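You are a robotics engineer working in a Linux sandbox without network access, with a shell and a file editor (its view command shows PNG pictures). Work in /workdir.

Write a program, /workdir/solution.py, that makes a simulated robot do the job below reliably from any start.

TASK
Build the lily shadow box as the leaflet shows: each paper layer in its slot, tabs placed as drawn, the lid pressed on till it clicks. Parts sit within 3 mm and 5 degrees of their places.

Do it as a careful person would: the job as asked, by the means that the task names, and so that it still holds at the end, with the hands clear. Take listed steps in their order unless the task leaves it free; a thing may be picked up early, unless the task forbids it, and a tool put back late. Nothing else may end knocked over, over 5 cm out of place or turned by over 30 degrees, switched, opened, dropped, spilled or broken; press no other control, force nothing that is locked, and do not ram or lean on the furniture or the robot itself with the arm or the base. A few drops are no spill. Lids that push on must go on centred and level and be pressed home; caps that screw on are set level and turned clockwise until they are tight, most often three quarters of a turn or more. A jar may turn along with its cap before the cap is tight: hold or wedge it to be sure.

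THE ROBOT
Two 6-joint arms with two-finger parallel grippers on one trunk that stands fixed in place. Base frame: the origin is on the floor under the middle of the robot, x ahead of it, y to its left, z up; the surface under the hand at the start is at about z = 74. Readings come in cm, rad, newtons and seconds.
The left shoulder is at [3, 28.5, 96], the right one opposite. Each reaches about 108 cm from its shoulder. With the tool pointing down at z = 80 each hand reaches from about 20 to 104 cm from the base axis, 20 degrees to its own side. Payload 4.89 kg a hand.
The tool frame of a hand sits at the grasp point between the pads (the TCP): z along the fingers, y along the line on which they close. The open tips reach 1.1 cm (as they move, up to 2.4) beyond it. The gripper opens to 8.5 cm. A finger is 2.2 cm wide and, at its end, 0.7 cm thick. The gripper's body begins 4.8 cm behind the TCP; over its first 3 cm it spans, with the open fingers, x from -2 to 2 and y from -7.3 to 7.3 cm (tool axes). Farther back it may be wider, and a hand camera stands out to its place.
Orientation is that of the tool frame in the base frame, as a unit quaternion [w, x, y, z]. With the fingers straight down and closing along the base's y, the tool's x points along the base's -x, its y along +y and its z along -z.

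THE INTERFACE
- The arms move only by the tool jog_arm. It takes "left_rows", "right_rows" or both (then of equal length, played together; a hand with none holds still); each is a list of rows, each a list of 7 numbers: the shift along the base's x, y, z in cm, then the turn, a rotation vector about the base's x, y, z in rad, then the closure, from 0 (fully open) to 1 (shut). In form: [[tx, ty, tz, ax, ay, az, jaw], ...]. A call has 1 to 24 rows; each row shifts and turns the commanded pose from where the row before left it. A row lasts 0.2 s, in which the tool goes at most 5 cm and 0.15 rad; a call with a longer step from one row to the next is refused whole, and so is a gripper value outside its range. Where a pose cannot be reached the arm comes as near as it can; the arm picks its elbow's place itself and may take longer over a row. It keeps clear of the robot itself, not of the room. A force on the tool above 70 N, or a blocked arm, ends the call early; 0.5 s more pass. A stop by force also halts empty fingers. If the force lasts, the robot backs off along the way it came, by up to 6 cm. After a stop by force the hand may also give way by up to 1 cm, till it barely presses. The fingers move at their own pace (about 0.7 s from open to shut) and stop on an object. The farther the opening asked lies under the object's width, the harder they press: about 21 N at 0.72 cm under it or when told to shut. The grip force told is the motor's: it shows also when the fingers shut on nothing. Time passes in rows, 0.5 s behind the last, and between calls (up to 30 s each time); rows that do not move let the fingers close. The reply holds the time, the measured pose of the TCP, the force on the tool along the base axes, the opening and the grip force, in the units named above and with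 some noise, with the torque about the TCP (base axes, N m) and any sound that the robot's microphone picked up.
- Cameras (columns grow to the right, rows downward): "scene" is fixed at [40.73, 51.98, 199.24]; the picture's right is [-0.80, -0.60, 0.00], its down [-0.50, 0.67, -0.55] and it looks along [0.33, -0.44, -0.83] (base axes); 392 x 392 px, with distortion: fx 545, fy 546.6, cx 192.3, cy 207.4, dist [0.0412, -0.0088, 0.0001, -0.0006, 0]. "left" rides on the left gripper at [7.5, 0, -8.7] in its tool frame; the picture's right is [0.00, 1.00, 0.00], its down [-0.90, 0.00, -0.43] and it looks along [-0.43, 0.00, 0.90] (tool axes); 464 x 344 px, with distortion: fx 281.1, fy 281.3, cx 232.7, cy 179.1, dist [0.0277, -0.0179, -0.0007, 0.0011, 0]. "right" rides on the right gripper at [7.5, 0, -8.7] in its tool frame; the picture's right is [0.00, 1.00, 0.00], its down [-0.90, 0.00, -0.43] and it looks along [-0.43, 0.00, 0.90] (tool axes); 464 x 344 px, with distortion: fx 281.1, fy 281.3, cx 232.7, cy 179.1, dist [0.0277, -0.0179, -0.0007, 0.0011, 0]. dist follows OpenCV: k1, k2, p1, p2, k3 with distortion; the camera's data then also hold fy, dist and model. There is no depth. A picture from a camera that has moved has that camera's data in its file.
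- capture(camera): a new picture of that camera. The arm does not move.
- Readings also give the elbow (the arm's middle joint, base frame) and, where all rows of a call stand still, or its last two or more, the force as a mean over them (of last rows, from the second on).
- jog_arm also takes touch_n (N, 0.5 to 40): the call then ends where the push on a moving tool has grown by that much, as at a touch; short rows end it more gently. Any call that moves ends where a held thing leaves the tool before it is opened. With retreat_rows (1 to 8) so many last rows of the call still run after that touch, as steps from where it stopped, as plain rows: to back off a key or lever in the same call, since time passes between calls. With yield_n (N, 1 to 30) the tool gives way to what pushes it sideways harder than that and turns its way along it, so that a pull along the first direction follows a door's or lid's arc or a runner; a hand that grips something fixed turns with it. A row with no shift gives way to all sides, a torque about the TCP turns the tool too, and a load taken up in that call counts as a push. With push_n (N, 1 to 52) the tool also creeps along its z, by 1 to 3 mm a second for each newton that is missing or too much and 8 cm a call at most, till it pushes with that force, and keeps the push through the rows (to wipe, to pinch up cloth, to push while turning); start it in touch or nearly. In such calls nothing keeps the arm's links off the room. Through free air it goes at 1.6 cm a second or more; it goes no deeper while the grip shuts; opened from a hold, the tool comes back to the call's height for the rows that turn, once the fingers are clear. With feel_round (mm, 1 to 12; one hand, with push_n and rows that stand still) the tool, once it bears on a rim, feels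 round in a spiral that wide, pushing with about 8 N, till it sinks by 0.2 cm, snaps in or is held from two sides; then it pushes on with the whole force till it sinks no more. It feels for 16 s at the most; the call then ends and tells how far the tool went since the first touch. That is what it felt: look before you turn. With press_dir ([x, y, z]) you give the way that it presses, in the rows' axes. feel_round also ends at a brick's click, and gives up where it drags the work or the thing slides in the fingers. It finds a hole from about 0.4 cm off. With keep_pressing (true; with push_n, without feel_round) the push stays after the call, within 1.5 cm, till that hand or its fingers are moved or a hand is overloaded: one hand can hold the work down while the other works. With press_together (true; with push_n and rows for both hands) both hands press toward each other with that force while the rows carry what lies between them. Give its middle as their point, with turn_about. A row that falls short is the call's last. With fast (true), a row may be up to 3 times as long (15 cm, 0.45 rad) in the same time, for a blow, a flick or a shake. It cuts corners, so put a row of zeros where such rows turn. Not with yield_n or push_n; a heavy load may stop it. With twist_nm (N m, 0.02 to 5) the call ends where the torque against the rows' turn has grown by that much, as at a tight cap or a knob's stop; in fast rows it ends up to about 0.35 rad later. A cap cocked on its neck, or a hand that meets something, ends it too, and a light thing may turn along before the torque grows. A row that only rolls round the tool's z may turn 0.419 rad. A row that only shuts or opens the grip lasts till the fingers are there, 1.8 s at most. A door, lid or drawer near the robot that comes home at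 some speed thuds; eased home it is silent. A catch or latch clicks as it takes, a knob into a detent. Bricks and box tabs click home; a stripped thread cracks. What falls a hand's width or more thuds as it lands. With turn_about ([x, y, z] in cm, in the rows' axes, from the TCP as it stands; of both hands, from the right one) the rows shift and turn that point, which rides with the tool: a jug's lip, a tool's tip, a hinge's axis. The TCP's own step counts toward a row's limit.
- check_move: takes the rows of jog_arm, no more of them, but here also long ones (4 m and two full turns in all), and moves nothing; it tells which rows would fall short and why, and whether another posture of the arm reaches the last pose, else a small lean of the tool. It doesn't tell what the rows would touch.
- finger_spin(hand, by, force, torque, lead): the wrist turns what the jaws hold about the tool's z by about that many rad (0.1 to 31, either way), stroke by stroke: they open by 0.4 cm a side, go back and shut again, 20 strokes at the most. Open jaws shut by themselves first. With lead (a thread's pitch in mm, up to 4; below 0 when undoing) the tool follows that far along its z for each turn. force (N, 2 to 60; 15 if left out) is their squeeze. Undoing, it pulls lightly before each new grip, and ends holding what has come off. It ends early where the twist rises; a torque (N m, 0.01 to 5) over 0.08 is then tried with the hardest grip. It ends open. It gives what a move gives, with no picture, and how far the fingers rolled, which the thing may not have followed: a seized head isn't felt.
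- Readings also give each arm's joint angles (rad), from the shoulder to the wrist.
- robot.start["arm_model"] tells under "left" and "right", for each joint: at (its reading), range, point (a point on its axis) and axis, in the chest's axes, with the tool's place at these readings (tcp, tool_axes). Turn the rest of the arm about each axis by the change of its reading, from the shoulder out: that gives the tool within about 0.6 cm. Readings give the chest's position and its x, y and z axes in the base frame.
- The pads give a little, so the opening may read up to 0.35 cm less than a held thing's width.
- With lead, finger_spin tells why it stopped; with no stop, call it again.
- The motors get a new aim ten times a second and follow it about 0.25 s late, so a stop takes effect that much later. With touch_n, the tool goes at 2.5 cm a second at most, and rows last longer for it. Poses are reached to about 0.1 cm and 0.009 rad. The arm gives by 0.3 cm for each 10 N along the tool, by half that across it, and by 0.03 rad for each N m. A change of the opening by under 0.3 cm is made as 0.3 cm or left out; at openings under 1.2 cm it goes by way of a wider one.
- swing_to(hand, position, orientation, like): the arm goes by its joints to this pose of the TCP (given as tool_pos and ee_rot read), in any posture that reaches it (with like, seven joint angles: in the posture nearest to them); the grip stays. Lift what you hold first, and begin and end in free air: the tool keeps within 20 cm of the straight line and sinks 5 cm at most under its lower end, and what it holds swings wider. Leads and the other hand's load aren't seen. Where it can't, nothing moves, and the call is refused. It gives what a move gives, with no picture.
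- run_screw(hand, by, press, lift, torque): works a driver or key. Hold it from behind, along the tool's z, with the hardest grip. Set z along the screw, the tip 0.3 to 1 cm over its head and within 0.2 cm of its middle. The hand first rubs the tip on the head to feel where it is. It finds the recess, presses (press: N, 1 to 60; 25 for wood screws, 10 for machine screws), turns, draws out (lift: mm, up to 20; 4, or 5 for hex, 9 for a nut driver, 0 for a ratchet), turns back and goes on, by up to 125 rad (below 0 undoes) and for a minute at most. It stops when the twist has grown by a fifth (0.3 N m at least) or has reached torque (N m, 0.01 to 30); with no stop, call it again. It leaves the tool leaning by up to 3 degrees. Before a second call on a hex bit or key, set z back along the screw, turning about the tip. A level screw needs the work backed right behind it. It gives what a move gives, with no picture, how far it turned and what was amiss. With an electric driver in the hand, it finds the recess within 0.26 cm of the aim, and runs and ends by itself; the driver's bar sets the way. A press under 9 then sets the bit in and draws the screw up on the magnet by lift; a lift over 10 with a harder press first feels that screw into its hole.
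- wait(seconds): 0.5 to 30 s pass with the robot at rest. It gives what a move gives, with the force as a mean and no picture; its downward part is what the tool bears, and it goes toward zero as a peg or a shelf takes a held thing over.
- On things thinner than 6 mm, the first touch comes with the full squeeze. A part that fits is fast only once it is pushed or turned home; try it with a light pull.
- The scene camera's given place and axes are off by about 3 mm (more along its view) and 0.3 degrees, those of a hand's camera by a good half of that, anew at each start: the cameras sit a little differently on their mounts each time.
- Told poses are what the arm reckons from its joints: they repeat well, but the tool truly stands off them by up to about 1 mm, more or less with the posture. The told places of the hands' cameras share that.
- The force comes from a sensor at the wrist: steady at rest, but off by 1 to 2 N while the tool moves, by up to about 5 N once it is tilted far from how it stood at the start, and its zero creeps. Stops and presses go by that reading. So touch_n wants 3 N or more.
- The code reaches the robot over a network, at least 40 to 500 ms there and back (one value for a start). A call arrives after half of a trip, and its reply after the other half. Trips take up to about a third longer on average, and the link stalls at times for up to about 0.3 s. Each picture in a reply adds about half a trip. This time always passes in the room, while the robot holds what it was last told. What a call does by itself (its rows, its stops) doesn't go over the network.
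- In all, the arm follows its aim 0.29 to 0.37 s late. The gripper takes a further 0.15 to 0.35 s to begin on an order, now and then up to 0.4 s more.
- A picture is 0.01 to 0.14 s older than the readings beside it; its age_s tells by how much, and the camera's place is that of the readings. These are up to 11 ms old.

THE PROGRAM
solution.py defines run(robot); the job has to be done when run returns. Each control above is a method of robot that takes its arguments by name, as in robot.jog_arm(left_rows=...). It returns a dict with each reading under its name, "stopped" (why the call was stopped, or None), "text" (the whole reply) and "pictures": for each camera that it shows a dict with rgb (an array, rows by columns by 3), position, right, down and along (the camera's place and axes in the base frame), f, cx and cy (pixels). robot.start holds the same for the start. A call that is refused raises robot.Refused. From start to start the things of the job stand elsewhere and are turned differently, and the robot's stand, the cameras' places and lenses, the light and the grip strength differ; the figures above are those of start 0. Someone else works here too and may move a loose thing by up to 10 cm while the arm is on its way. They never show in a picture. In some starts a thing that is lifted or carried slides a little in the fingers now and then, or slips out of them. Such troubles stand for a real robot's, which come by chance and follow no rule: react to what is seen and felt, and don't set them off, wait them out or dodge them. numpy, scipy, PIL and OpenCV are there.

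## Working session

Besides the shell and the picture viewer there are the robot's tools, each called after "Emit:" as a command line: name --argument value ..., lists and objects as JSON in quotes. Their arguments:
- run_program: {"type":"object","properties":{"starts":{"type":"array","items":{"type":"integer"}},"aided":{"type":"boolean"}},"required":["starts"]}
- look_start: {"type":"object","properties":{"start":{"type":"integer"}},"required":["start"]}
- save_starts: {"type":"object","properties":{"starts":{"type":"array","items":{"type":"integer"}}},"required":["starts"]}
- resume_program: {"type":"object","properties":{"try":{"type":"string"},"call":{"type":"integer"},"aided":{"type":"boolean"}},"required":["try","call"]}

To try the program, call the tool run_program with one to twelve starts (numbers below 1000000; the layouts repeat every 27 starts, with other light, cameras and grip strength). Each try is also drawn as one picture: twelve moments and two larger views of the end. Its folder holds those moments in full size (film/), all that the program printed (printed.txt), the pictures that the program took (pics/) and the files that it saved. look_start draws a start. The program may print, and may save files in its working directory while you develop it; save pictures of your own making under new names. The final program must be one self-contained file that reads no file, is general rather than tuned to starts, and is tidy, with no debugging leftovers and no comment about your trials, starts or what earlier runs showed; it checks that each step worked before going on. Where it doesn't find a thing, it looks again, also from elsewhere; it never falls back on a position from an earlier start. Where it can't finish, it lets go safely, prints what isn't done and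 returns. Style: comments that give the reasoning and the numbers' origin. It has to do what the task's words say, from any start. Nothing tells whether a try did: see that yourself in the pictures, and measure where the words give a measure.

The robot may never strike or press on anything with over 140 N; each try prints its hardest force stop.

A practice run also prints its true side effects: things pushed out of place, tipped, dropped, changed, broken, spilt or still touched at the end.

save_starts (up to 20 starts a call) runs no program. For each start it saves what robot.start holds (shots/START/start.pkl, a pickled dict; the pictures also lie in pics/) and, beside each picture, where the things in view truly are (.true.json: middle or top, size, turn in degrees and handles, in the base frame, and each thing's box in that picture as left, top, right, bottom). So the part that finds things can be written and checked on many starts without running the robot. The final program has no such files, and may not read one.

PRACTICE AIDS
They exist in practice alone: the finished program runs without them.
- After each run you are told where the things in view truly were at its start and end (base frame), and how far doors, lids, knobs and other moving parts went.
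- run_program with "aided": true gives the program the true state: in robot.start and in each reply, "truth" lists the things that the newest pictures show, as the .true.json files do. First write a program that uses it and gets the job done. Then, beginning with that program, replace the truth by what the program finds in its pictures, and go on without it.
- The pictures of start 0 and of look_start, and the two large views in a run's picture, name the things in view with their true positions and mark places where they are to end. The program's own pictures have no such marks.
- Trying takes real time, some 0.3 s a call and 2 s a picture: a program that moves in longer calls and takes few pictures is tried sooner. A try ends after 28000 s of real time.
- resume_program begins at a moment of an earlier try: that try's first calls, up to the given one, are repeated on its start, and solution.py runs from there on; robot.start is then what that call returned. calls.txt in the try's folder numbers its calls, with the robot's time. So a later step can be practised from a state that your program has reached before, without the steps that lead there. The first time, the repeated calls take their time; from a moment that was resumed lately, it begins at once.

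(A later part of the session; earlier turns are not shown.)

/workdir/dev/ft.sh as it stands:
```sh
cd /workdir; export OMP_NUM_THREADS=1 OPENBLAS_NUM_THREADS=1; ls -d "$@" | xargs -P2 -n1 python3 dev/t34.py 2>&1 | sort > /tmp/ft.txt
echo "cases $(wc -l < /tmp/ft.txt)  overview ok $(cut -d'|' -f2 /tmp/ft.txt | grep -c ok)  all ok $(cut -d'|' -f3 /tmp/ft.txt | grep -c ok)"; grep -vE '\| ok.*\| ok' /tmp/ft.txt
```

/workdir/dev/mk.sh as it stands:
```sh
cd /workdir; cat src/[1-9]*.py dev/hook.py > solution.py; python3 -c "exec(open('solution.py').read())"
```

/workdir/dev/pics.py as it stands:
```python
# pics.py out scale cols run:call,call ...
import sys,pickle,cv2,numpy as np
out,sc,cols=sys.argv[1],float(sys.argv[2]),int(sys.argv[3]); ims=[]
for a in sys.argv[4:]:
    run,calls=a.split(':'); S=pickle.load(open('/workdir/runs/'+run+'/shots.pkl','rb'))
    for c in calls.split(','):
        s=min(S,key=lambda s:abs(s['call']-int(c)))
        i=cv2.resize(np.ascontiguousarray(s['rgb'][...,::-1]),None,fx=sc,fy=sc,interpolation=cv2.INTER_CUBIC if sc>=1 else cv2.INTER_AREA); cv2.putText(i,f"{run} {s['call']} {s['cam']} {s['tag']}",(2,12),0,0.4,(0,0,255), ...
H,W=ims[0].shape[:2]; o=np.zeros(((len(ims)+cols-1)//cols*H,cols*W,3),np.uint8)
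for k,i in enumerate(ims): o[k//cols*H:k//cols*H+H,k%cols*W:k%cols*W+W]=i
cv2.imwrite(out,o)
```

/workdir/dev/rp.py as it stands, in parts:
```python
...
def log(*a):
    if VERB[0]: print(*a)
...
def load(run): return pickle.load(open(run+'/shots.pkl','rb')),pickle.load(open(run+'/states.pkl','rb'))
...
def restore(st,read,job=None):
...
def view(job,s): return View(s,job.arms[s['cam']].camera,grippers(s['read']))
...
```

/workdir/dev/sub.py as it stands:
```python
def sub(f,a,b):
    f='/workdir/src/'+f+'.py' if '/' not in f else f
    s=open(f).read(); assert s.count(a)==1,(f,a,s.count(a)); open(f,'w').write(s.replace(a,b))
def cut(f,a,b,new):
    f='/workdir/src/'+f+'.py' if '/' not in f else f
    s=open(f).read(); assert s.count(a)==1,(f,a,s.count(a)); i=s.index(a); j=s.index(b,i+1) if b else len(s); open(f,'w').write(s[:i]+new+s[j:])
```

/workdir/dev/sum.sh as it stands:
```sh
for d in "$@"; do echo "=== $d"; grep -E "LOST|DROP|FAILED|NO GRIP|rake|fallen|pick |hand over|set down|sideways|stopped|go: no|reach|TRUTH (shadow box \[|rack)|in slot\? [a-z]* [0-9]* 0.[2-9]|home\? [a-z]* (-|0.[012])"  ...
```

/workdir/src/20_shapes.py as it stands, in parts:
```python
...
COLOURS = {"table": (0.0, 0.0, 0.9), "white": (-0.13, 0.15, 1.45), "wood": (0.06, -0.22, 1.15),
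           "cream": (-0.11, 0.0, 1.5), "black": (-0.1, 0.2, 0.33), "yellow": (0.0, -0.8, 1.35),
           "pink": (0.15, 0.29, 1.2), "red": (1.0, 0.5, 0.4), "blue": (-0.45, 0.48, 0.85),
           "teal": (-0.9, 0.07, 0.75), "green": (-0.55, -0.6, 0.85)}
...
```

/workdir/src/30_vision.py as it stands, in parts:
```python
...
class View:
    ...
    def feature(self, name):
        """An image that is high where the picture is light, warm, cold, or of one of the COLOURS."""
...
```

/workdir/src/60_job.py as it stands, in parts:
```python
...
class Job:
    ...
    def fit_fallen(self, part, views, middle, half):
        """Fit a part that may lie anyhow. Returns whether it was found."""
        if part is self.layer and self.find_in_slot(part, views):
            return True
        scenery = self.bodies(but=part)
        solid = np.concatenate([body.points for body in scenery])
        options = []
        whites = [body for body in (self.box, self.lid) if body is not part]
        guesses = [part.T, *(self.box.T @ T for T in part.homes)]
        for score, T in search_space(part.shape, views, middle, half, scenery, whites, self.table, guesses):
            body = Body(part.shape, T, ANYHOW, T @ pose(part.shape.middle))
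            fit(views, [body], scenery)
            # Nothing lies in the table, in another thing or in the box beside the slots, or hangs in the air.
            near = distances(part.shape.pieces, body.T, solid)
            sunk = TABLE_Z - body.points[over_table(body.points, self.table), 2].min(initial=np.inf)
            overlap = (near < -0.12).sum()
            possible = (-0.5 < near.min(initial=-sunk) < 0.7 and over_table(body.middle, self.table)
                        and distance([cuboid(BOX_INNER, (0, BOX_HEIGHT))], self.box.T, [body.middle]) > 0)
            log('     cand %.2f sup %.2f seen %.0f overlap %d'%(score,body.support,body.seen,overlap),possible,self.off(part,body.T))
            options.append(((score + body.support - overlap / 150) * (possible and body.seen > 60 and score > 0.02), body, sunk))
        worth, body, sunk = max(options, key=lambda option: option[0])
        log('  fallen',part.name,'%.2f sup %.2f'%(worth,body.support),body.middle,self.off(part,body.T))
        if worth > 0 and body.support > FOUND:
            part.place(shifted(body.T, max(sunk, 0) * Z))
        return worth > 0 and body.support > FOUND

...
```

```bash
cd /workdir; python3 - <<'E'
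exec(open('dev/sub.py').read())
sub('60_job',"            overlap = (near < -0.12).sum()\n","            overlap = max((near < -0.12).sum() / 60 - 1, 0)     # a fit that is 2 mm off in a rail cuts 60 points\n")
sub('60_job',"score + body.support - overlap / 150)","score + body.support - overlap / 2)")
sub('60_job',"overlap %d'%","overlap %.1f'%")
E
export OMP_NUM_THREADS=1;  timeout 570 sh dev/ft.sh runs/017_* runs/018_* runs/019_* runs/020_start1[2349] > /tmp/ft0.txt 2>&1; grep -v "| ok .*| ok " /tmp/ft0.txt
```

```text
cases 101  overview ok 90  all ok 96
017_start19 423 green  tilt   0 | WRONG e 8.3 tilt  16 0.89 sup 0.61 1.8s | ok    e 0.1 tilt   0  0.3s
018_start4 226 teal   tilt  21 | WRONG e 0.7 tilt  21 1.10 sup 0.83 1.5s | ok    e 0.4 tilt  21 1.08 sup 0.75 2.5s
018_start5  81 cream  tilt   7 | WRONG e 1.4 tilt 173 1.33 sup 0.91 1.6s | ok    e 0.2 tilt   6 1.46 sup 0.91 3.9s
018_start8 200 teal   tilt  21 | WRONG e 0.8 tilt  87 1.02 sup 0.86 1.4s | ok    e 0.2 tilt  20 1.29 sup 0.89 2.2s
018_start8 300 teal   tilt  79 | WRONG e 2.0 tilt  15 0.95 sup 0.61 1.7s | miss  e 3.8 tilt   0 0.00 sup 0.78 2.7s
019_start0 398 red    tilt  90 | miss  e 81.4 tilt   0 0.00 sup 0.42 1.2s | miss  e 81.4 tilt   0 0.00 sup 0.39 2.0s
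019_start10 223 teal   tilt  22 | WRONG e 0.9 tilt  85 0.84 sup 0.68 1.6s | WRONG e 0.6 tilt  21 1.16 sup 0.81 2.6s
019_start10 728 black  tilt  17 | miss  e 41.1 tilt   0 0.55 sup 0.48 1.5s | miss  e 41.1 tilt   0 0.00 sup 0.18 2.5s
019_start4 666 green  tilt  90 | miss  e 98.1 tilt   0 0.00 sup 0.14 1.4s | miss  e 98.1 tilt   0 0.00 sup 0.09 2.5s
020_start13 662 yellow tilt 100 | WRONG e 10.3 tilt  40 1.08 sup 0.72 1.5s | ok    e 0.2 tilt 100 1.80 sup 0.94 2.8s
020_start14 148 blue   tilt   3 | WRONG e 0.8 tilt   1 1.46 sup 0.80 1.7s | ok    e 0.2 tilt   2 1.69 sup 0.87 2.9s
```

```bash
cd /workdir; sh dev/sum.sh runs/020_start13 runs/020_start14 runs/020_start16 runs/020_start17 | grep -E "===|FAILED|rake|sideways|stopped|go: no|set down [^l]|in slot|home"
```

```text
=== runs/020_start13
103 rakes 4 cost 10.9 None
113 [stopped: stopped in row 17 (right hand): the held thing left the tool; the commanded pose is now the measured one]
141 rakes 3 cost 12.9 None
181 rakes 3 cost 12.6 None
=== runs/020_start14
439 rakes 3 cost 9.7 None
=== runs/020_start16
=== runs/020_start17
370 in slot? pink 5 0.5 sup 0.3 ERR [1.9 -0.9 -8.2] tilt 0/33
378 in slot? pink 2 0.4 sup 0.3 ERR [1.0 -0.9 -8.1] tilt 0/33
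```

```bash
cd /workdir; sh dev/mk.sh; (cat dev/drop.py; echo "SEED=2") >> solution.py; OMP_NUM_THREADS=1 timeout 500 python3 dev/dry.py 5 9 19 22 24 25 | cut -c1-120
```

```text
5 ok box [74.  2. 90.] slides ['b21/21', 'r12/12', 'r12/12'] lid 1 over 0 [] [] 7s
9 ok box [71.  6. 90.] slides ['b27/27', 'r12/12', 'r12/12'] lid 1 over 0 [] [] 7s
19 ok box [ 73.   0. -90.] slides ['b13/13', 'r9/9', 'r7/7', 'r9/9', 'r7/7'] lid 1 over 0 [] [] 7s
22 ok box [71.  6. 90.] slides ['b25/25', 'r7/7', 'r7/7', 'r7/7', 'r7/7'] lid 1 over 0 [] [] 6s
24 ok box [73.  4. 90.] slides ['b23/23', 'r8/8', 'r13/13', 'r8/8', 'r13/13'] lid 1 over 0 [] [] 8s
25 ok box [73.  2. 90.] slides ['b24/24', 'r5/5', 'r17/17', 'r5/5', 'r17/17'] lid 2 over 0 [] [] 8s
```

Emit:
run_program --starts '[12,19,20,25,21,22,24,26]' --aided true

```text
start 12: the program ran to its end; ended at 1546 s after 828 calls; force stops 0; side effects: none; picture: runs/021_start12/film.png
truly, at the start (base frame, cm): shadow box middle [96.5, -7.7, 80.4], turned -33.0 degrees; black paper layer middle [79.2, -26.3, 81.6], turned -96.0 degrees; green paper layer middle [83.0, 22.4, 81.6], turned -109.0 degrees; yellow paper layer middle [91.1, -27.6, 81.6], turned -96.0 degrees; red paper layer middle [72.0, 26.1, 81.6], turned -109.0 degrees; pink paper layer middle [85.2, -27.0, 81.6], turned -96.0 degrees; teal paper layer middle [88.7, 20.5, 81.6], turned -109.0 degrees; blue paper layer middle [77.7, 24.2, 81.6], turned -109.0 degrees; cream paper layer middle [73.2, -25.7, 81.6], turned -96.0 degrees; shadow box lid middle [73.0, -4.3, 76.9], turned 72.0 degrees; slotted rack middle [80.3, 23.3, 75.1], turned -109.0 degrees
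truly, at the end (base frame, cm): shadow box middle [72.3, 0.3, 80.4], turned -90.0 degrees; black paper layer middle [69.2, 0.3, 81.8], turned -90.0 degrees; green paper layer middle [70.1, 0.2, 81.8], turned -90.0 degrees; yellow paper layer middle [71.0, 0.3, 81.8], turned -90.0 degrees; red paper layer middle [71.9, 0.3, 81.8], turned -90.0 degrees; pink paper layer middle [72.8, 0.2, 81.8], turned -90.0 degrees; teal paper layer middle [73.7, 0.3, 81.8], turned -90.0 degrees; blue paper layer middle [74.6, 0.3, 81.8], turned -90.0 degrees; shadow box lid middle [72.3, 0.3, 88.9], turned 90.0 degrees

start 19: the program ran to its end; ended at 1470 s after 680 calls; force stops 0; side effects: none; picture: runs/021_start19/film.png
truly, at the start (base frame, cm): shadow box middle [81.9, -1.2, 80.4], turned -93.0 degrees; black paper layer middle [82.9, -22.1, 81.6], turned -94.0 degrees; green paper layer middle [91.1, 22.8, 81.6], turned -85.0 degrees; yellow paper layer middle [94.9, -23.0, 81.6], turned -94.0 degrees; red paper layer middle [79.6, 21.8, 81.6], turned -85.0 degrees; pink paper layer middle [88.9, -22.6, 81.6], turned -94.0 degrees; teal paper layer middle [97.1, 23.3, 81.6], turned -85.0 degrees; blue paper layer middle [85.5, 22.3, 81.6], turned -85.0 degrees; cream paper layer middle [76.9, -21.7, 81.6], turned -94.0 degrees; shadow box lid middle [67.1, 1.9, 76.9], turned -112.0 degrees; slotted rack middle [88.3, 22.5, 75.1], turned -85.0 degrees
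truly, at the end (base frame, cm): shadow box middle [73.3, 0.1, 80.4], turned -90.0 degrees; black paper layer middle [70.2, 0.1, 81.8], turned -90.0 degrees; green paper layer middle [71.1, 0.2, 81.8], turned -89.0 degrees; yellow paper layer middle [72.0, 0.1, 81.8], turned -90.0 degrees; red paper layer middle [72.8, 0.2, 81.8], turned -90.0 degrees; shadow box lid middle [73.3, 0.1, 88.9], turned -90.0 degrees

start 20: the program ran to its end; ended at 2535 s after 1389 calls; force stops 0; side effects: none; picture: runs/021_start20/film.png
truly, at the start (base frame, cm): shadow box middle [90.6, -6.2, 80.4], turned 151.0 degrees; black paper layer middle [83.0, -31.4, 81.6], turned -70.0 degrees; green paper layer middle [88.0, 22.2, 81.6], turned -84.0 degrees; yellow paper layer middle [94.3, -27.4, 81.6], turned -70.0 degrees; red paper layer middle [76.5, 21.0, 81.6], turned -84.0 degrees; pink paper layer middle [88.7, -29.4, 81.6], turned -70.0 degrees; teal paper layer middle [93.9, 22.9, 81.6], turned -84.0 degrees; blue paper layer middle [82.4, 21.6, 81.6], turned -84.0 degrees; cream paper layer middle [77.4, -33.5, 81.6], turned -70.0 degrees; shadow box lid middle [69.2, -8.4, 76.9], turned 179.0 degrees; slotted rack middle [85.6, -30.5, 75.1], turned -70.0 degrees
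truly, at the end (base frame, cm): shadow box middle [72.2, -0.1, 80.4], turned 90.0 degrees; shadow box lid middle [72.2, -0.1, 88.9], turned -90.0 degrees

start 25: the program ran to its end; ended at 1452 s after 612 calls; force stops 0; side effects: none; picture: runs/021_start25/film.png
truly, at the start (base frame, cm): shadow box middle [89.5, 6.1, 80.4], turned 149.0 degrees; black paper layer middle [89.9, -15.1, 81.6], turned -93.0 degrees; green paper layer middle [89.1, 34.0, 81.6], turned -75.0 degrees; yellow paper layer middle [101.9, -15.7, 81.6], turned -93.0 degrees; red paper layer middle [77.9, 31.0, 81.6], turned -75.0 degrees; pink paper layer middle [95.9, -15.4, 81.6], turned -93.0 degrees; teal paper layer middle [94.9, 35.5, 81.6], turned -75.0 degrees; blue paper layer middle [83.7, 32.5, 81.6], turned -75.0 degrees; cream paper layer middle [83.9, -14.8, 81.6], turned -93.0 degrees; shadow box lid middle [73.3, 5.0, 76.9], turned 91.0 degrees
truly, at the end (base frame, cm): shadow box middle [72.2, 4.0, 80.4], turned 90.0 degrees; shadow box lid middle [72.2, 4.0, 88.9], turned 90.0 degrees

start 21: the program ran to its end; ended at 1236 s after 658 calls; force stops 0; side effects: none; picture: runs/021_start21/film.png
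truly, at the start (base frame, cm): shadow box middle [86.7, 2.9, 80.4], turned -4.0 degrees; black paper layer middle [75.1, -26.3, 81.6], turned -84.0 degrees; green paper layer middle [89.0, 29.9, 81.6], turned -105.0 degrees; yellow paper layer middle [87.0, -25.0, 81.6], turned -84.0 degrees; red paper layer middle [77.8, 32.8, 81.6], turned -105.0 degrees; pink paper layer middle [81.0, -25.7, 81.6], turned -84.0 degrees; teal paper layer middle [94.8, 28.3, 81.6], turned -105.0 degrees; blue paper layer middle [83.6, 31.2, 81.6], turned -105.0 degrees; cream paper layer middle [69.1, -27.0, 81.6], turned -84.0 degrees; shadow box lid middle [68.5, 7.4, 76.9], turned -64.0 degrees; slotted rack middle [77.8, -26.0, 75.1], turned -84.0 degrees
truly, at the end (base frame, cm): shadow box middle [73.3, 1.9, 80.4], turned 89.0 degrees; shadow box lid middle [73.3, 1.9, 88.9], turned -91.0 degrees

start 22: the program ran to its end; ended at 393 s after 178 calls; force stops 0; side effects: none; picture: runs/021_start22/film.png
truly, at the start (base frame, cm): shadow box middle [89.2, 6.6, 80.4], turned 57.0 degrees; black paper layer middle [82.6, -16.6, 81.6], turned -104.0 degrees; green paper layer middle [91.1, 39.6, 81.6], turned -72.0 degrees; yellow paper layer middle [94.3, -19.4, 81.6], turned -104.0 degrees; red paper layer middle [80.1, 35.9, 81.6], turned -72.0 degrees; pink paper layer middle [88.4, -18.0, 81.6], turned -104.0 degrees; teal paper layer middle [96.7, 41.5, 81.6], turned -72.0 degrees; blue paper layer middle [85.8, 37.8, 81.6], turned -72.0 degrees; cream paper layer middle [76.8, -15.2, 81.6], turned -104.0 degrees; shadow box lid middle [69.7, 7.1, 76.9], turned -53.0 degrees; slotted rack middle [88.4, 38.7, 75.1], turned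 -72.0 degrees
truly, at the end (base frame, cm): shadow box middle [71.2, 5.7, 80.4], turned 90.0 degrees; black paper layer middle [82.7, -16.5, 81.6], turned -104.0 degrees; green paper layer middle [91.1, 39.6, 81.6], turned -72.0 degrees; yellow paper layer middle [94.3, -19.5, 81.6], turned -104.0 degrees; red paper layer middle [80.1, 35.9, 81.6], turned -72.0 degrees; pink paper layer middle [88.5, -18.0, 81.6], turned -104.0 degrees; teal paper layer middle [96.7, 41.5, 81.6], turned -72.0 degrees; blue paper layer middle [85.8, 37.8, 81.6], turned -72.0 degrees; cream paper layer middle [68.2, 6.2, 89.8], turned 88.0 degrees; shadow box lid middle [64.6, 26.2, 76.9], turned -90.0 degrees
Not done: the cream layer is nowhere to be seen. Not in place: cream layer, blue layer, teal layer, pink layer, red layer, yellow layer, green layer, black layer, lid.

start 24: the program ran to its end; ended at 588 s after 250 calls; force stops 0; side effects: none; picture: runs/021_start24/film.png
truly, at the start (base frame, cm): shadow box middle [87.8, 11.4, 80.4], turned 51.0 degrees; black paper layer middle [87.0, -16.9, 81.6], turned -90.0 degrees; green paper layer middle [90.4, 32.4, 81.6], turned -90.0 degrees; yellow paper layer middle [99.0, -17.0, 81.6], turned -90.0 degrees; red paper layer middle [78.8, 32.4, 81.6], turned -90.0 degrees; pink paper layer middle [93.0, -16.9, 81.6], turned -90.0 degrees; teal paper layer middle [96.4, 32.4, 81.6], turned -90.0 degrees; blue paper layer middle [84.8, 32.4, 81.6], turned -90.0 degrees; cream paper layer middle [81.0, -16.8, 81.6], turned -90.0 degrees; shadow box lid middle [70.0, -4.7, 76.9], turned -86.0 degrees
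truly, at the end (base frame, cm): shadow box middle [72.3, 4.2, 80.4], turned 91.0 degrees; black paper layer middle [87.1, -16.9, 81.6], turned -90.0 degrees; green paper layer middle [90.4, 32.4, 81.6], turned -90.0 degrees; yellow paper layer middle [99.1, -17.0, 81.6], turned -90.0 degrees; red paper layer middle [78.8, 32.4, 81.6], turned -90.0 degrees; pink paper layer middle [93.0, -16.9, 81.6], turned -90.0 degrees; teal paper layer middle [96.4, 32.4, 81.6], turned -90.0 degrees; blue paper layer middle [84.8, 32.4, 81.6], turned -90.0 degrees; cream paper layer middle [78.7, -5.0, 80.7], turned 178.0 degrees; shadow box lid middle [72.5, -42.0, 76.9], turned 0.0 degrees
Not done: the cream layer is nowhere to be seen. Not in place: cream layer, blue layer, teal layer, pink layer, red layer, yellow layer, green layer, black layer, lid.

start 26: the program ran to its end; ended at 1120 s after 594 calls; force stops 0; side effects: none; picture: runs/021_start26/film.png
truly, at the start (base frame, cm): shadow box middle [92.3, 5.3, 80.4], turned -30.0 degrees; black paper layer middle [74.0, -18.4, 81.6], turned -113.0 degrees; green paper layer middle [77.4, 24.0, 81.6], turned -93.0 degrees; yellow paper layer middle [85.0, -23.1, 81.6], turned -113.0 degrees; red paper layer middle [65.9, 24.6, 81.6], turned -93.0 degrees; pink paper layer middle [79.5, -20.8, 81.6], turned -113.0 degrees; teal paper layer middle [83.4, 23.6, 81.6], turned -93.0 degrees; blue paper layer middle [71.9, 24.3, 81.6], turned -93.0 degrees; cream paper layer middle [68.4, -16.1, 81.6], turned -113.0 degrees; shadow box lid middle [72.4, 6.8, 76.9], turned -170.0 degrees; slotted rack middle [76.5, -19.5, 75.1], turned -113.0 degrees; slotted rack middle [74.7, 24.1, 75.1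], turned -93.0 degrees
truly, at the end (base frame, cm): shadow box middle [72.4, 3.9, 80.4], turned 90.0 degrees; shadow box lid middle [72.4, 3.9, 88.9], turned 90.0 degrees
```

```bash
cd /workdir; sh dev/sum.sh runs/021_start22 runs/021_start24; grep -E "cand|in slot" runs/021_start22/log.txt | sed -n 23,33p | cut -c1-110; grep -E "cand|in slot" runs/021_start24/log.txt | tail -11 | cut -c1-110; python3 - <<'E'
import pickle
for r in ('021_start22','021_start24'):
    s=pickle.load(open(f'runs/{r}/shots.pkl','rb'))
    print(r,[(x['call'],x['tag'][:4]) for x in s if x['tag'].startswith('look_r')])
E
```

```text
=== runs/021_start22
 11 pick lid left thick 1.4 drawback 0.0 cost -0.1 [0. 0. 6.2] lean 0.0
 20 set down lid [64.5 26. 80.2]
 42 TRUTH shadow box [89.2, 6.6, 80.4] -> [71.2, 5.7, 80.4] 90.0 0
 72 TEST DROP cream [75.6 -19.0 93.3] width 0.0
 73 LOST cream [75.6 -19.0 93.3]
 99 fallen cream 1.1 sup 0.7 [76.8 -15.2 81.9] ERR [0.1 -0.1 0.3] tilt 2/2
 99 pick cream right thick 0.4 drawback 0.0 cost -0.3 [3.9 1.1 0.] lean 0.0
110 [stopped: stopped in row 14 (right hand): the held thing left the tool; the commanded pose is now the measured one]
111 LOST cream [68.1 9.6 105.3]
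174 fallen cream 0.4 sup 0.3 [111.6 20.9 79.0] ERR [43.4 14.7 -10.7] tilt 83/44
=== runs/021_start24
 11 pick lid right thick 1.4 drawback 0.0 cost -0.1 [0. 0. 6.2] lean 0.0
 20 set down lid [70.5 -46. 80.2]
 23 TEST DROP lid [70.0 -14.2 83.] width 0.0
 24 LOST lid [70.0 -14.2 83.]
 50 fallen lid 2.3 sup 1.0 [69.9 -14.2 76.9] ERR [-0.1 -0.0 0.0] tilt 0/0
 50 pick lid right thick 1.4 drawback 0.0 cost -0.3 [0. 0. 6.2] lean 0.0
 55 PICK FAILED 3.1
 77 fallen lid 2.3 sup 1.0 [72.2 -5.7 76.9] ERR [-0.1 -0.0 0.0] tilt 0/0
 77 pick lid right thick 1.4 drawback 0.0 cost -0.1 [0. 0. 6.2] lean 0.0
 85 set down lid [72.5 -42. 80.2]
 88 TEST DROP lid [72.2 -7.5 97.7] width 0.0
 89 LOST lid [72.2 -7.5 97.7]
116 fallen lid 2.3 sup 0.9 [72.0 -7.6 76.9] ERR [-0.1 -0.1 0.0] tilt 0/0
116 pick lid right thick 1.4 drawback 0.0 cost -0.2 [0. 0. 6.2] lean 0.0
125 set down lid [72.5 -42. 80.2]
149 TRUTH shadow box [87.8, 11.4, 80.4] -> [72.3, 4.2, 80.4] 91.0 0
182 [stopped: stopped in row 23 (right hand): the held thing left the tool; the commanded pose is now the measured one]
183 LOST cream [73.6 -3.3 105.1]
246 fallen cream 0.0 sup 0.0 [59.5 38.8 90.9] ERR [-19.1 43.8 10.2] tilt 142/10
130   in slot? cream 5 0.16 sup 0.57 ERR [ 1.71 -0.34 -8.01] tilt 0/44
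130      cand 0.44 sup 0.61 seen 510 overlap 0.0 False ERR [ 1.91  1.5  -7.15] tilt 163/44
130      cand 0.41 sup 0.73 seen 648 overlap 0.0 False ERR [ 0.9  -0.45 -3.39] tilt 142/44
130      cand 0.40 sup 0.66 seen 579 overlap 0.0 False ERR [ 1.37  1.37 -4.89] tilt 159/44
130      cand 0.40 sup 0.59 seen 450 overlap 0.0 False ERR [ 2.03 -0.14 -6.96] tilt 101/44
130      cand 0.40 sup 0.71 seen 632 overlap 0.0 False ERR [ 1.06  0.82 -3.28] tilt 160/44
130      cand 0.39 sup 0.42 seen 301 overlap 0.0 False ERR [ 2.39 -0.55 -7.13] tilt 23/44
130      cand 0.38 sup 0.63 seen 537 overlap 0.0 False ERR [ 1.21  0.58 -4.06] tilt 13/44
130      cand 0.38 sup 0.53 seen 436 overlap 0.0 False ERR [ 2.51 -4.36 -6.99] tilt 143/44
130      cand 0.01 sup 0.25 seen 197 overlap 0.0 False ERR [ -1.27  -0.05 -10.34] tilt 13/44
130      cand 0.01 sup 0.32 seen 214 overlap 0.0 False ERR [-0.9   0.   -9.54] tilt 7/44
246   in slot? cream 14 0.04 sup 0.56 ERR [-3.31  9.21  0.82] tilt 0/10
246      cand 0.29 sup 0.06 seen 73 overlap 0.0 False ERR [-19.19  43.89  10.26] tilt 142/10
246      cand 0.28 sup 0.08 seen 99 overlap 0.0 False ERR [-19.69  42.53  11.81] tilt 149/10
246      cand 0.27 sup 0.07 seen 76 overlap 0.0 False ERR [-19.93  46.53   8.57] tilt 149/10
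246      cand 0.27 sup 0.09 seen 94 overlap 0.0 False ERR [-20.09  43.55  12.69] tilt 103/10
246      cand 0.25 sup 0.11 seen 108 overlap 0.0 False ERR [-20.27  45.55  10.76] tilt 69/10
246      cand 0.24 sup 0.10 seen 127 overlap 0.0 False ERR [-20.7   37.    12.14] tilt 154/10
246      cand 0.24 sup 0.10 seen 115 overlap 0.0 False ERR [-19.56  43.07  12.61] tilt 147/10
246      cand 0.23 sup 0.08 seen 93 overlap 0.0 False ERR [-19.7   45.35   7.25] tilt 64/10
246      cand 0.04 sup 0.31 seen 1116 overlap 0.0 False ERR [26.56 28.26 -0.05] tilt 77/10
246      cand 0.00 sup 0.74 seen 2580 overlap 0.5 True ERR [-10.75   9.29   1.89] tilt 1/10
021_start22 [(93, 'look'), (95, 'look'), (97, 'look'), (99, 'look'), (132, 'look'), (134, 'look'), (136, 'look'), (138, 'look'), (150, 'look'), (152, 'look'), (154, 'look'), (156, 'look'), (168, 'look'), (170, 'look'), (172, 'look'), (174, 'look')]
021_start24 [(44, 'look'), (46, 'look'), (48, 'look'), (50, 'look'), (71, 'look'), (73, 'look'), (75, 'look'), (77, 'look'), (110, 'look'), (112, 'look'), (114, 'look'), (116, 'look'), (203, 'look'), (205, 'look'), (207, 'look'), (209, 'look'), (222, 'look'), (224, 'look'), (226, 'look'), (228, 'look'), (240, 'look'), (242, 'look'), (244, 'look'), (246, 'look')]
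```

```bash
cd /workdir; sh dev/sum.sh runs/021_start20 | tail -n +12 | grep -v "LOST" | cut -c1-100 | head -70
```

```text
141 fallen cream 1.3 sup 0.8 [77.0 -33.5 82.3] ERR [-0.0 -0.0 0.] tilt 6/6
141 pick cream right thick 0.4 drawback 0.0 cost -0.5 [3.9 1.1 0.] lean 0.1
150 [stopped: stopped in row 6 (right hand): the held thing left the tool; the commanded pose is now
177 fallen cream 1.3 sup 0.9 [77.4 -33.9 82.4] ERR [-0.0 -0.0 0.1] tilt 7/7
177 pick cream right thick 0.4 drawback 0.0 cost -0.5 [3.9 1.1 0.] lean 0.1
257 TRUTH rack left [85.2, 21.9, 75.1] -> [82.1, 22.7, 75.1] -84.0 0
270 TEST DROP teal [88.9 25.2 104.6] width 0.0
297 fallen teal 1.7 sup 0.9 [89.0 23.6 81.6] ERR [-0.0 0.0 0.0] tilt 0/0
297 pick teal left thick 0.4 drawback 0.0 cost 2.3 [-1.7 1.1 0.] lean 0.0
340 TEST DROP pink [86.8 -25.1 100.8] width 0.0
367 fallen pink 1.6 sup 0.8 [88.4 -29.7 82.4] ERR [-0.0 -0. 0.1] tilt 6/6
367 pick pink right thick 0.4 drawback 0.0 cost -0.1 [-4.5 1.1 0.] lean 0.1
406 [stopped: stopped in row 7 (left hand): the held thing left the tool; the commanded pose is now 
434 fallen red 1.6 sup 0.9 [73.1 21.6 81.5] ERR [-0.0 0.0 -0.0] tilt 0/0
434 pick red left thick 0.4 drawback 0.0 cost -0.3 [3.9 1.1 0.] lean 0.0
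479 TRUTH rack right [85.6, -30.5, 75.1] -> [82.6, -30.4, 75.1] -70.0 0
492 TEST DROP yellow [90.8 -28.6 95.5] width 0.0
519 fallen yellow 1.6 sup 0.8 [84.0 -29.7 77.1] ERR [-0.1 -0.0 0.0] tilt 71/72
519 pick yellow right thick 0.9 drawback 3.8 cost 6.2 [6.1 -5.6 -2.4] lean 0.0
528 hand over [78.5 0. 101.] lean 0.4 0.8 to 0.4 0.0 True
535 TRUTH rack right [82.5, -30.4, 75.1] -> [80.8, -30.1, 75.1] -67.0 0
570 home? yellow 0.2 ERR [-0.0 -0.1 0.] tilt 0/0
647 set down green [72.5 42.2 88.6]
677 fallen green 1.9 sup 0.9 [65. 43.9 74.3] ERR [-0.1 -0.0 0.1] tilt 90/90
677 pick green left thick 0.9 drawback 3.0 cost 6.8 [6.1 -6.2 2.2] lean 0.0
686 hand over [78.5 0. 101.] lean 0.9 0.6 to 0.4 0.0 True
769 set down green [84.8 -8. 88.4]
799 fallen green 2.0 sup 0.9 [86.5 -14.8 75.5] ERR [0.0 0.0 0.0] tilt 78/79
799 pick green right thick 0.9 drawback 2.5 cost 5.6 [-6.1 -4.7 -1.7] lean 0.2
808 hand over [78.5 0. 101.] lean 0.9 0.7 to 0.4 0.0 True
878 not sideways True
881 not sideways True
884 set down green [72.5 42.1 89.2]
914 fallen green 1.9 sup 0.9 [65.2 44.1 74.3] ERR [-0.0 0.0 0.1] tilt 90/90
914 pick green left thick 0.9 drawback 3.0 cost 6.8 [6.1 -4.7 2.2] lean 0.0
923 hand over [78.5 0. 101.] lean 0.9 0.6 to 0.4 0.0 True
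1000 set down green [84.9 -8. 88.4]
1030 fallen green 1.7 sup 0.8 [85.1 -2.6 74.2] ERR [-0.0 0.0 0.0] tilt 90/90
1030 rakes 3 cost 9.6 None
1030 pick green left thick 0.9 drawback 3.8 cost 9.6 [4.3 -2.2 2.4] lean 0.2
1040 hand over [78.5 0. 101.] lean 0.9 0.6 to 0.4 1.0 True
1144 fallen black 1.6 sup 0.9 [74.9 7.9 81.1] ERR [-0.0 0.0 -0.0] tilt 90/90
1144 pick black right thick 0.4 drawback 0.8 cost 6.9 [-5.0 1.3 -0.] lean 1.3
1149 [right hand out of reach, approached as far as the arm can: row 2 (row 2: the arm would meet th
1151 [right hand out of reach, approached as far as the arm can: row 1 (row 1: the arm would meet th
1152 [right hand out of reach, approached as far as the arm can: row 1 (row 1: the arm would meet th
1153 PICK FAILED 2.2
1176 fallen black 1.7 sup 0.9 [75. 7.9 81.0] ERR [0. 0.0 -0.1] tilt 90/90
1176 pick black right thick 0.4 drawback 1.8 cost 7.9 [-5.0 1.3 -0.] lean 1.3
1181 [right hand out of reach, approached as far as the arm can: row 5 (row 5: the arm would meet th
1183 [right hand out of reach, approached as far as the arm can: row 1 (row 1: the arm would meet th
1184 [right hand out of reach, approached as far as the arm can: row 1 (row 1: the arm would meet th
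1185 PICK FAILED 2.2
1208 fallen black 1.6 sup 0.9 [75. 7.9 81.0] ERR [0. 0.0 -0.1] tilt 90/90
1208 rakes 0 cost 9.5 None
1208 pick black left thick 0.4 drawback 2.0 cost 9.5 [-7.4 -12.1 0.] lean 0.1
1216 hand over [78.5 0. 101.] lean 0.4 0.8 to 0.4 0.8 True
1251 TEST DROP black [75.3 -5.1 98.4] width 0.0
1271 in slot? black 0 0.2 sup 0.7 ERR [-0.1 0.0 -0.0] tilt 0/0
1279 in slot? black 0 0.7 sup 0.7 ERR [-0.0 -0.0 -0.0] tilt 0/0
1279 pick lid right thick 1.4 drawback 0.0 cost -1.1 [0. 0. 6.2] lean 0.0
1291 TEST DROP lid [79.2 -27.0 96.9] width 0.0
1318 fallen lid 2.3 sup 0.9 [81. -26.6 79.1] ERR [-0.1 0.0 0.0] tilt 0/0
1318 pick lid right thick 1.4 drawback 0.0 cost -0.5 [0. 0. 6.2] lean 0.0
1367 TRUTH rack right [80.8, -30.1, 75.1] -> [83.7, -29.7, 75.1] -66.0 0
1384 TRUTH rack left [82.1, 22.6, 75.1] -> [84.5, 21.5, 75.1] -84.0 0
```

```bash
cd /workdir; python3 dev/pics.py view/a.png 1 4 021_start22:132,134,136,138 021_start24:203,205,207,209; awk '$1>=570 && $1<=650' runs/021_start20/log.txt | grep -v cand | cut -c1-140 | head -48
```

```text
570   find shadow box [72.24 -0.09  1.57] moved 0.01 sup 0.95 seen 1409 err [ 0.04  0.01 -0.02]
570   home? yellow 0.24 ERR [-0.01 -0.1   0.  ] tilt 0/0
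575   find rack left [82.06 22.67 -1.46] moved 0.07 sup 0.90 seen 1633 err [-0.04  0.07  0.21]
578 took green 0 0.41
585   sight green 0 0.92 ['0.96'] [ 0.02 -0.   -0.12 -0.   -0.01 -0.  ] ERR [-0.05 -0.02  0.13] tilt 1/1
589   sight green 0 0.93 ['0.96'] [-0.    0.    0.03 -0.    0.   -0.  ] ERR [-0.   -0.03  0.1 ] tilt 0/0
589     off [-0.07 13.02  0.07]
590     off [-0.07 12.98  0.08]
591     off [-0.07 12.97  0.09]
592     off [-0.08 12.94  0.11]
593     off [-0.08 12.92  0.13]
595     entered [-0.07 12.86  0.26] [ 1.3 -0.2  2.2]
597   sight green 0 0.90 ['0.94'] [ 0.01 -0.   -0.04  0.    0.   -0.  ] ERR [-0.04 -0.06  0.1 ] tilt 1/1
602   sight green 0 0.95 ['0.96'] [ 0.02 -0.    0.05 -0.    0.   -0.  ] ERR [-0.01 -0.03  0.12] tilt 0/0
602     off [-0.02 13.   -0.12]
603     off [-0.04 12.98  0.05]
604     entered [-0.04 12.97  0.06] [1.3 0.7 1.5]
606   sight green 0 0.97 ['0.97'] [-0.03  0.   -0.03  0.    0.   -0.  ] ERR [-0.02  0.01  0.09] tilt 0/1
611   sight green 0 0.93 ['0.97'] [ 0.02  0.   -0.01  0.   -0.   -0.  ] ERR [-0.04 -0.    0.13] tilt 0/0
611     off [ 0.01 13.02  0.02]
612     entered [-0.02 12.98  0.05] [1.4 1.  1.8]
614   sight green 0 0.94 ['0.97'] [-0.    0.   -0.01  0.   -0.   -0.  ] ERR [-0.01 -0.01  0.11] tilt 0/0
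619   sight green 0 0.93 ['0.97'] [-0.03  0.    0.03  0.    0.   -0.  ] ERR [-0.02 -0.05  0.1 ] tilt 0/0
619     off [-0.1  13.03  0.03]
620     off [-0.09 12.99  0.09]
621     off [-0.09 12.97  0.08]
622     off [-0.09 12.96  0.07]
623     off [-0.09 12.96  0.08]
625     entered [-0.08 12.95  0.1 ] [1.5 0.6 1.3]
627   sight green 0 0.90 ['0.96'] [ 0.02 -0.   -0.01  0.    0.   -0.  ] ERR [-0.06  0.02  0.05] tilt 0/1
632   sight green 0 0.95 ['0.96'] [-0.    0.    0.01  0.   -0.   -0.  ] ERR [-0.02 -0.01  0.09] tilt 0/1
632     off [-0.02 12.99  0.12]
633     off [ 0.04 12.98  0.1 ]
634     entered [ 0.03 12.96  0.14] [1.9 0.3 1.4]
636   sight green 0 0.93 ['0.95'] [ 0.01 -0.   -0.01  0.    0.   -0.  ] ERR [-0.05 -0.03  0.05] tilt 0/1
641   sight green 0 0.95 ['0.96'] [ 0.    0.   -0.01  0.   -0.   -0.  ] ERR [0.   0.04 0.1 ] tilt 0/0
641     off [ 0.05 12.99  0.1 ]
642     entered [ 0.04 12.97  0.11] [1.5 0.4 1.6]
644   sight green 0 0.94 ['0.96'] [-0.  0. -0.  0. -0. -0.] ERR [0.01 0.03 0.08] tilt 0/1
647   set down green [72.5  42.29 88.6 ]
```

View /workdir/view/a.png

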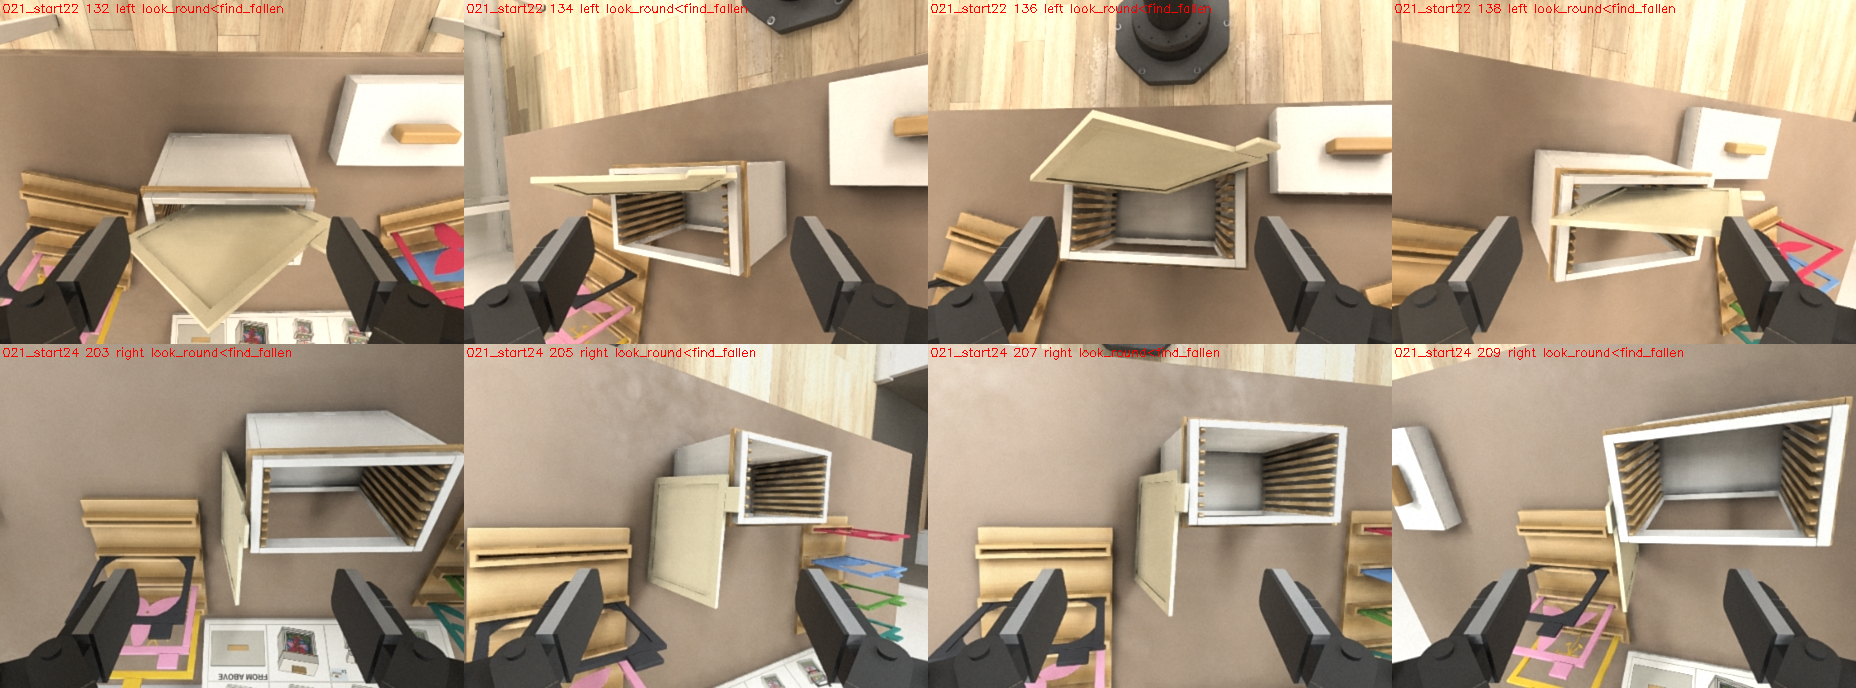

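```bash
cd /workdir; python3 dev/pics.py view/a.png 1.5 3 021_start20:569,570,588,589,596,597; cat > dev/t53.py <<'E'
exec(open('/workdir/dev/rp.py').read())
def tint(run,call,pts):
    S,ST=load('runs/'+run); st=[s for n,s in ST if s['call']<=call][-1]; s=next(s for s in S if s['call']==call); job=restore(dict(st,layer=None),s['read']); v=view(job,s)
    for x,y in pts:
        r,g,b=v.image[y-2:y+3,x-2:x+3].mean((0,1)); print(run,call,np.array([np.log(r/g),np.log(b/g),g]),{c:round(float(v.feature(c)[y,x]),2) for c in COLOURS if v.feature(c)[y,x]>.1})
tint('021_start22',132,[(220,260),(230,160),(60,250)]); tint('021_start22',136,[(190,150),(225,240)]); tint('021_start22',138,[(260,210)])
tint('021_start24',205,[(222,200),(225,120),(80,190)]); tint('021_start24',207,[(232,190)]);tint('021_start24',203,[(231,180),(100,170)])
E
python3 dev/t53.py
```

```text
021_start22 132 [-0.07 -0.04  1.36] {'table': 0.24, 'wood': 0.16, 'cream': 0.54}
021_start22 132 [-0.11  0.11  1.42] {'white': 0.62, 'cream': 0.27}
021_start22 132 [ 0.11 -0.25  0.75] {'wood': 0.89}
021_start22 136 [-0.07 -0.05  1.35] {'table': 0.24, 'wood': 0.17, 'cream': 0.52}
021_start22 136 [-0.11  0.11  1.21] {'white': 0.63, 'cream': 0.24}
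021_start22 138 [-0.08 -0.04  1.34] {'table': 0.22, 'wood': 0.15, 'cream': 0.6}
021_start24 205 [-0.05 -0.04  1.29] {'table': 0.3, 'wood': 0.18, 'cream': 0.45}
021_start24 205 [-0.08  0.07  1.06] {'table': 0.3, 'white': 0.3, 'cream': 0.3}
021_start24 205 [ 0.02 -0.14  1.28] {'table': 0.13, 'wood': 0.77}
021_start24 207 [-0.03 -0.07  1.2 ] {'table': 0.37, 'wood': 0.33, 'cream': 0.26}
021_start24 203 [-0.06 -0.02  1.43] {'table': 0.22, 'wood': 0.13, 'cream': 0.56}
021_start24 203 [ 0.11 -0.33  0.92] {'wood': 0.84, 'yellow': 0.12}
```

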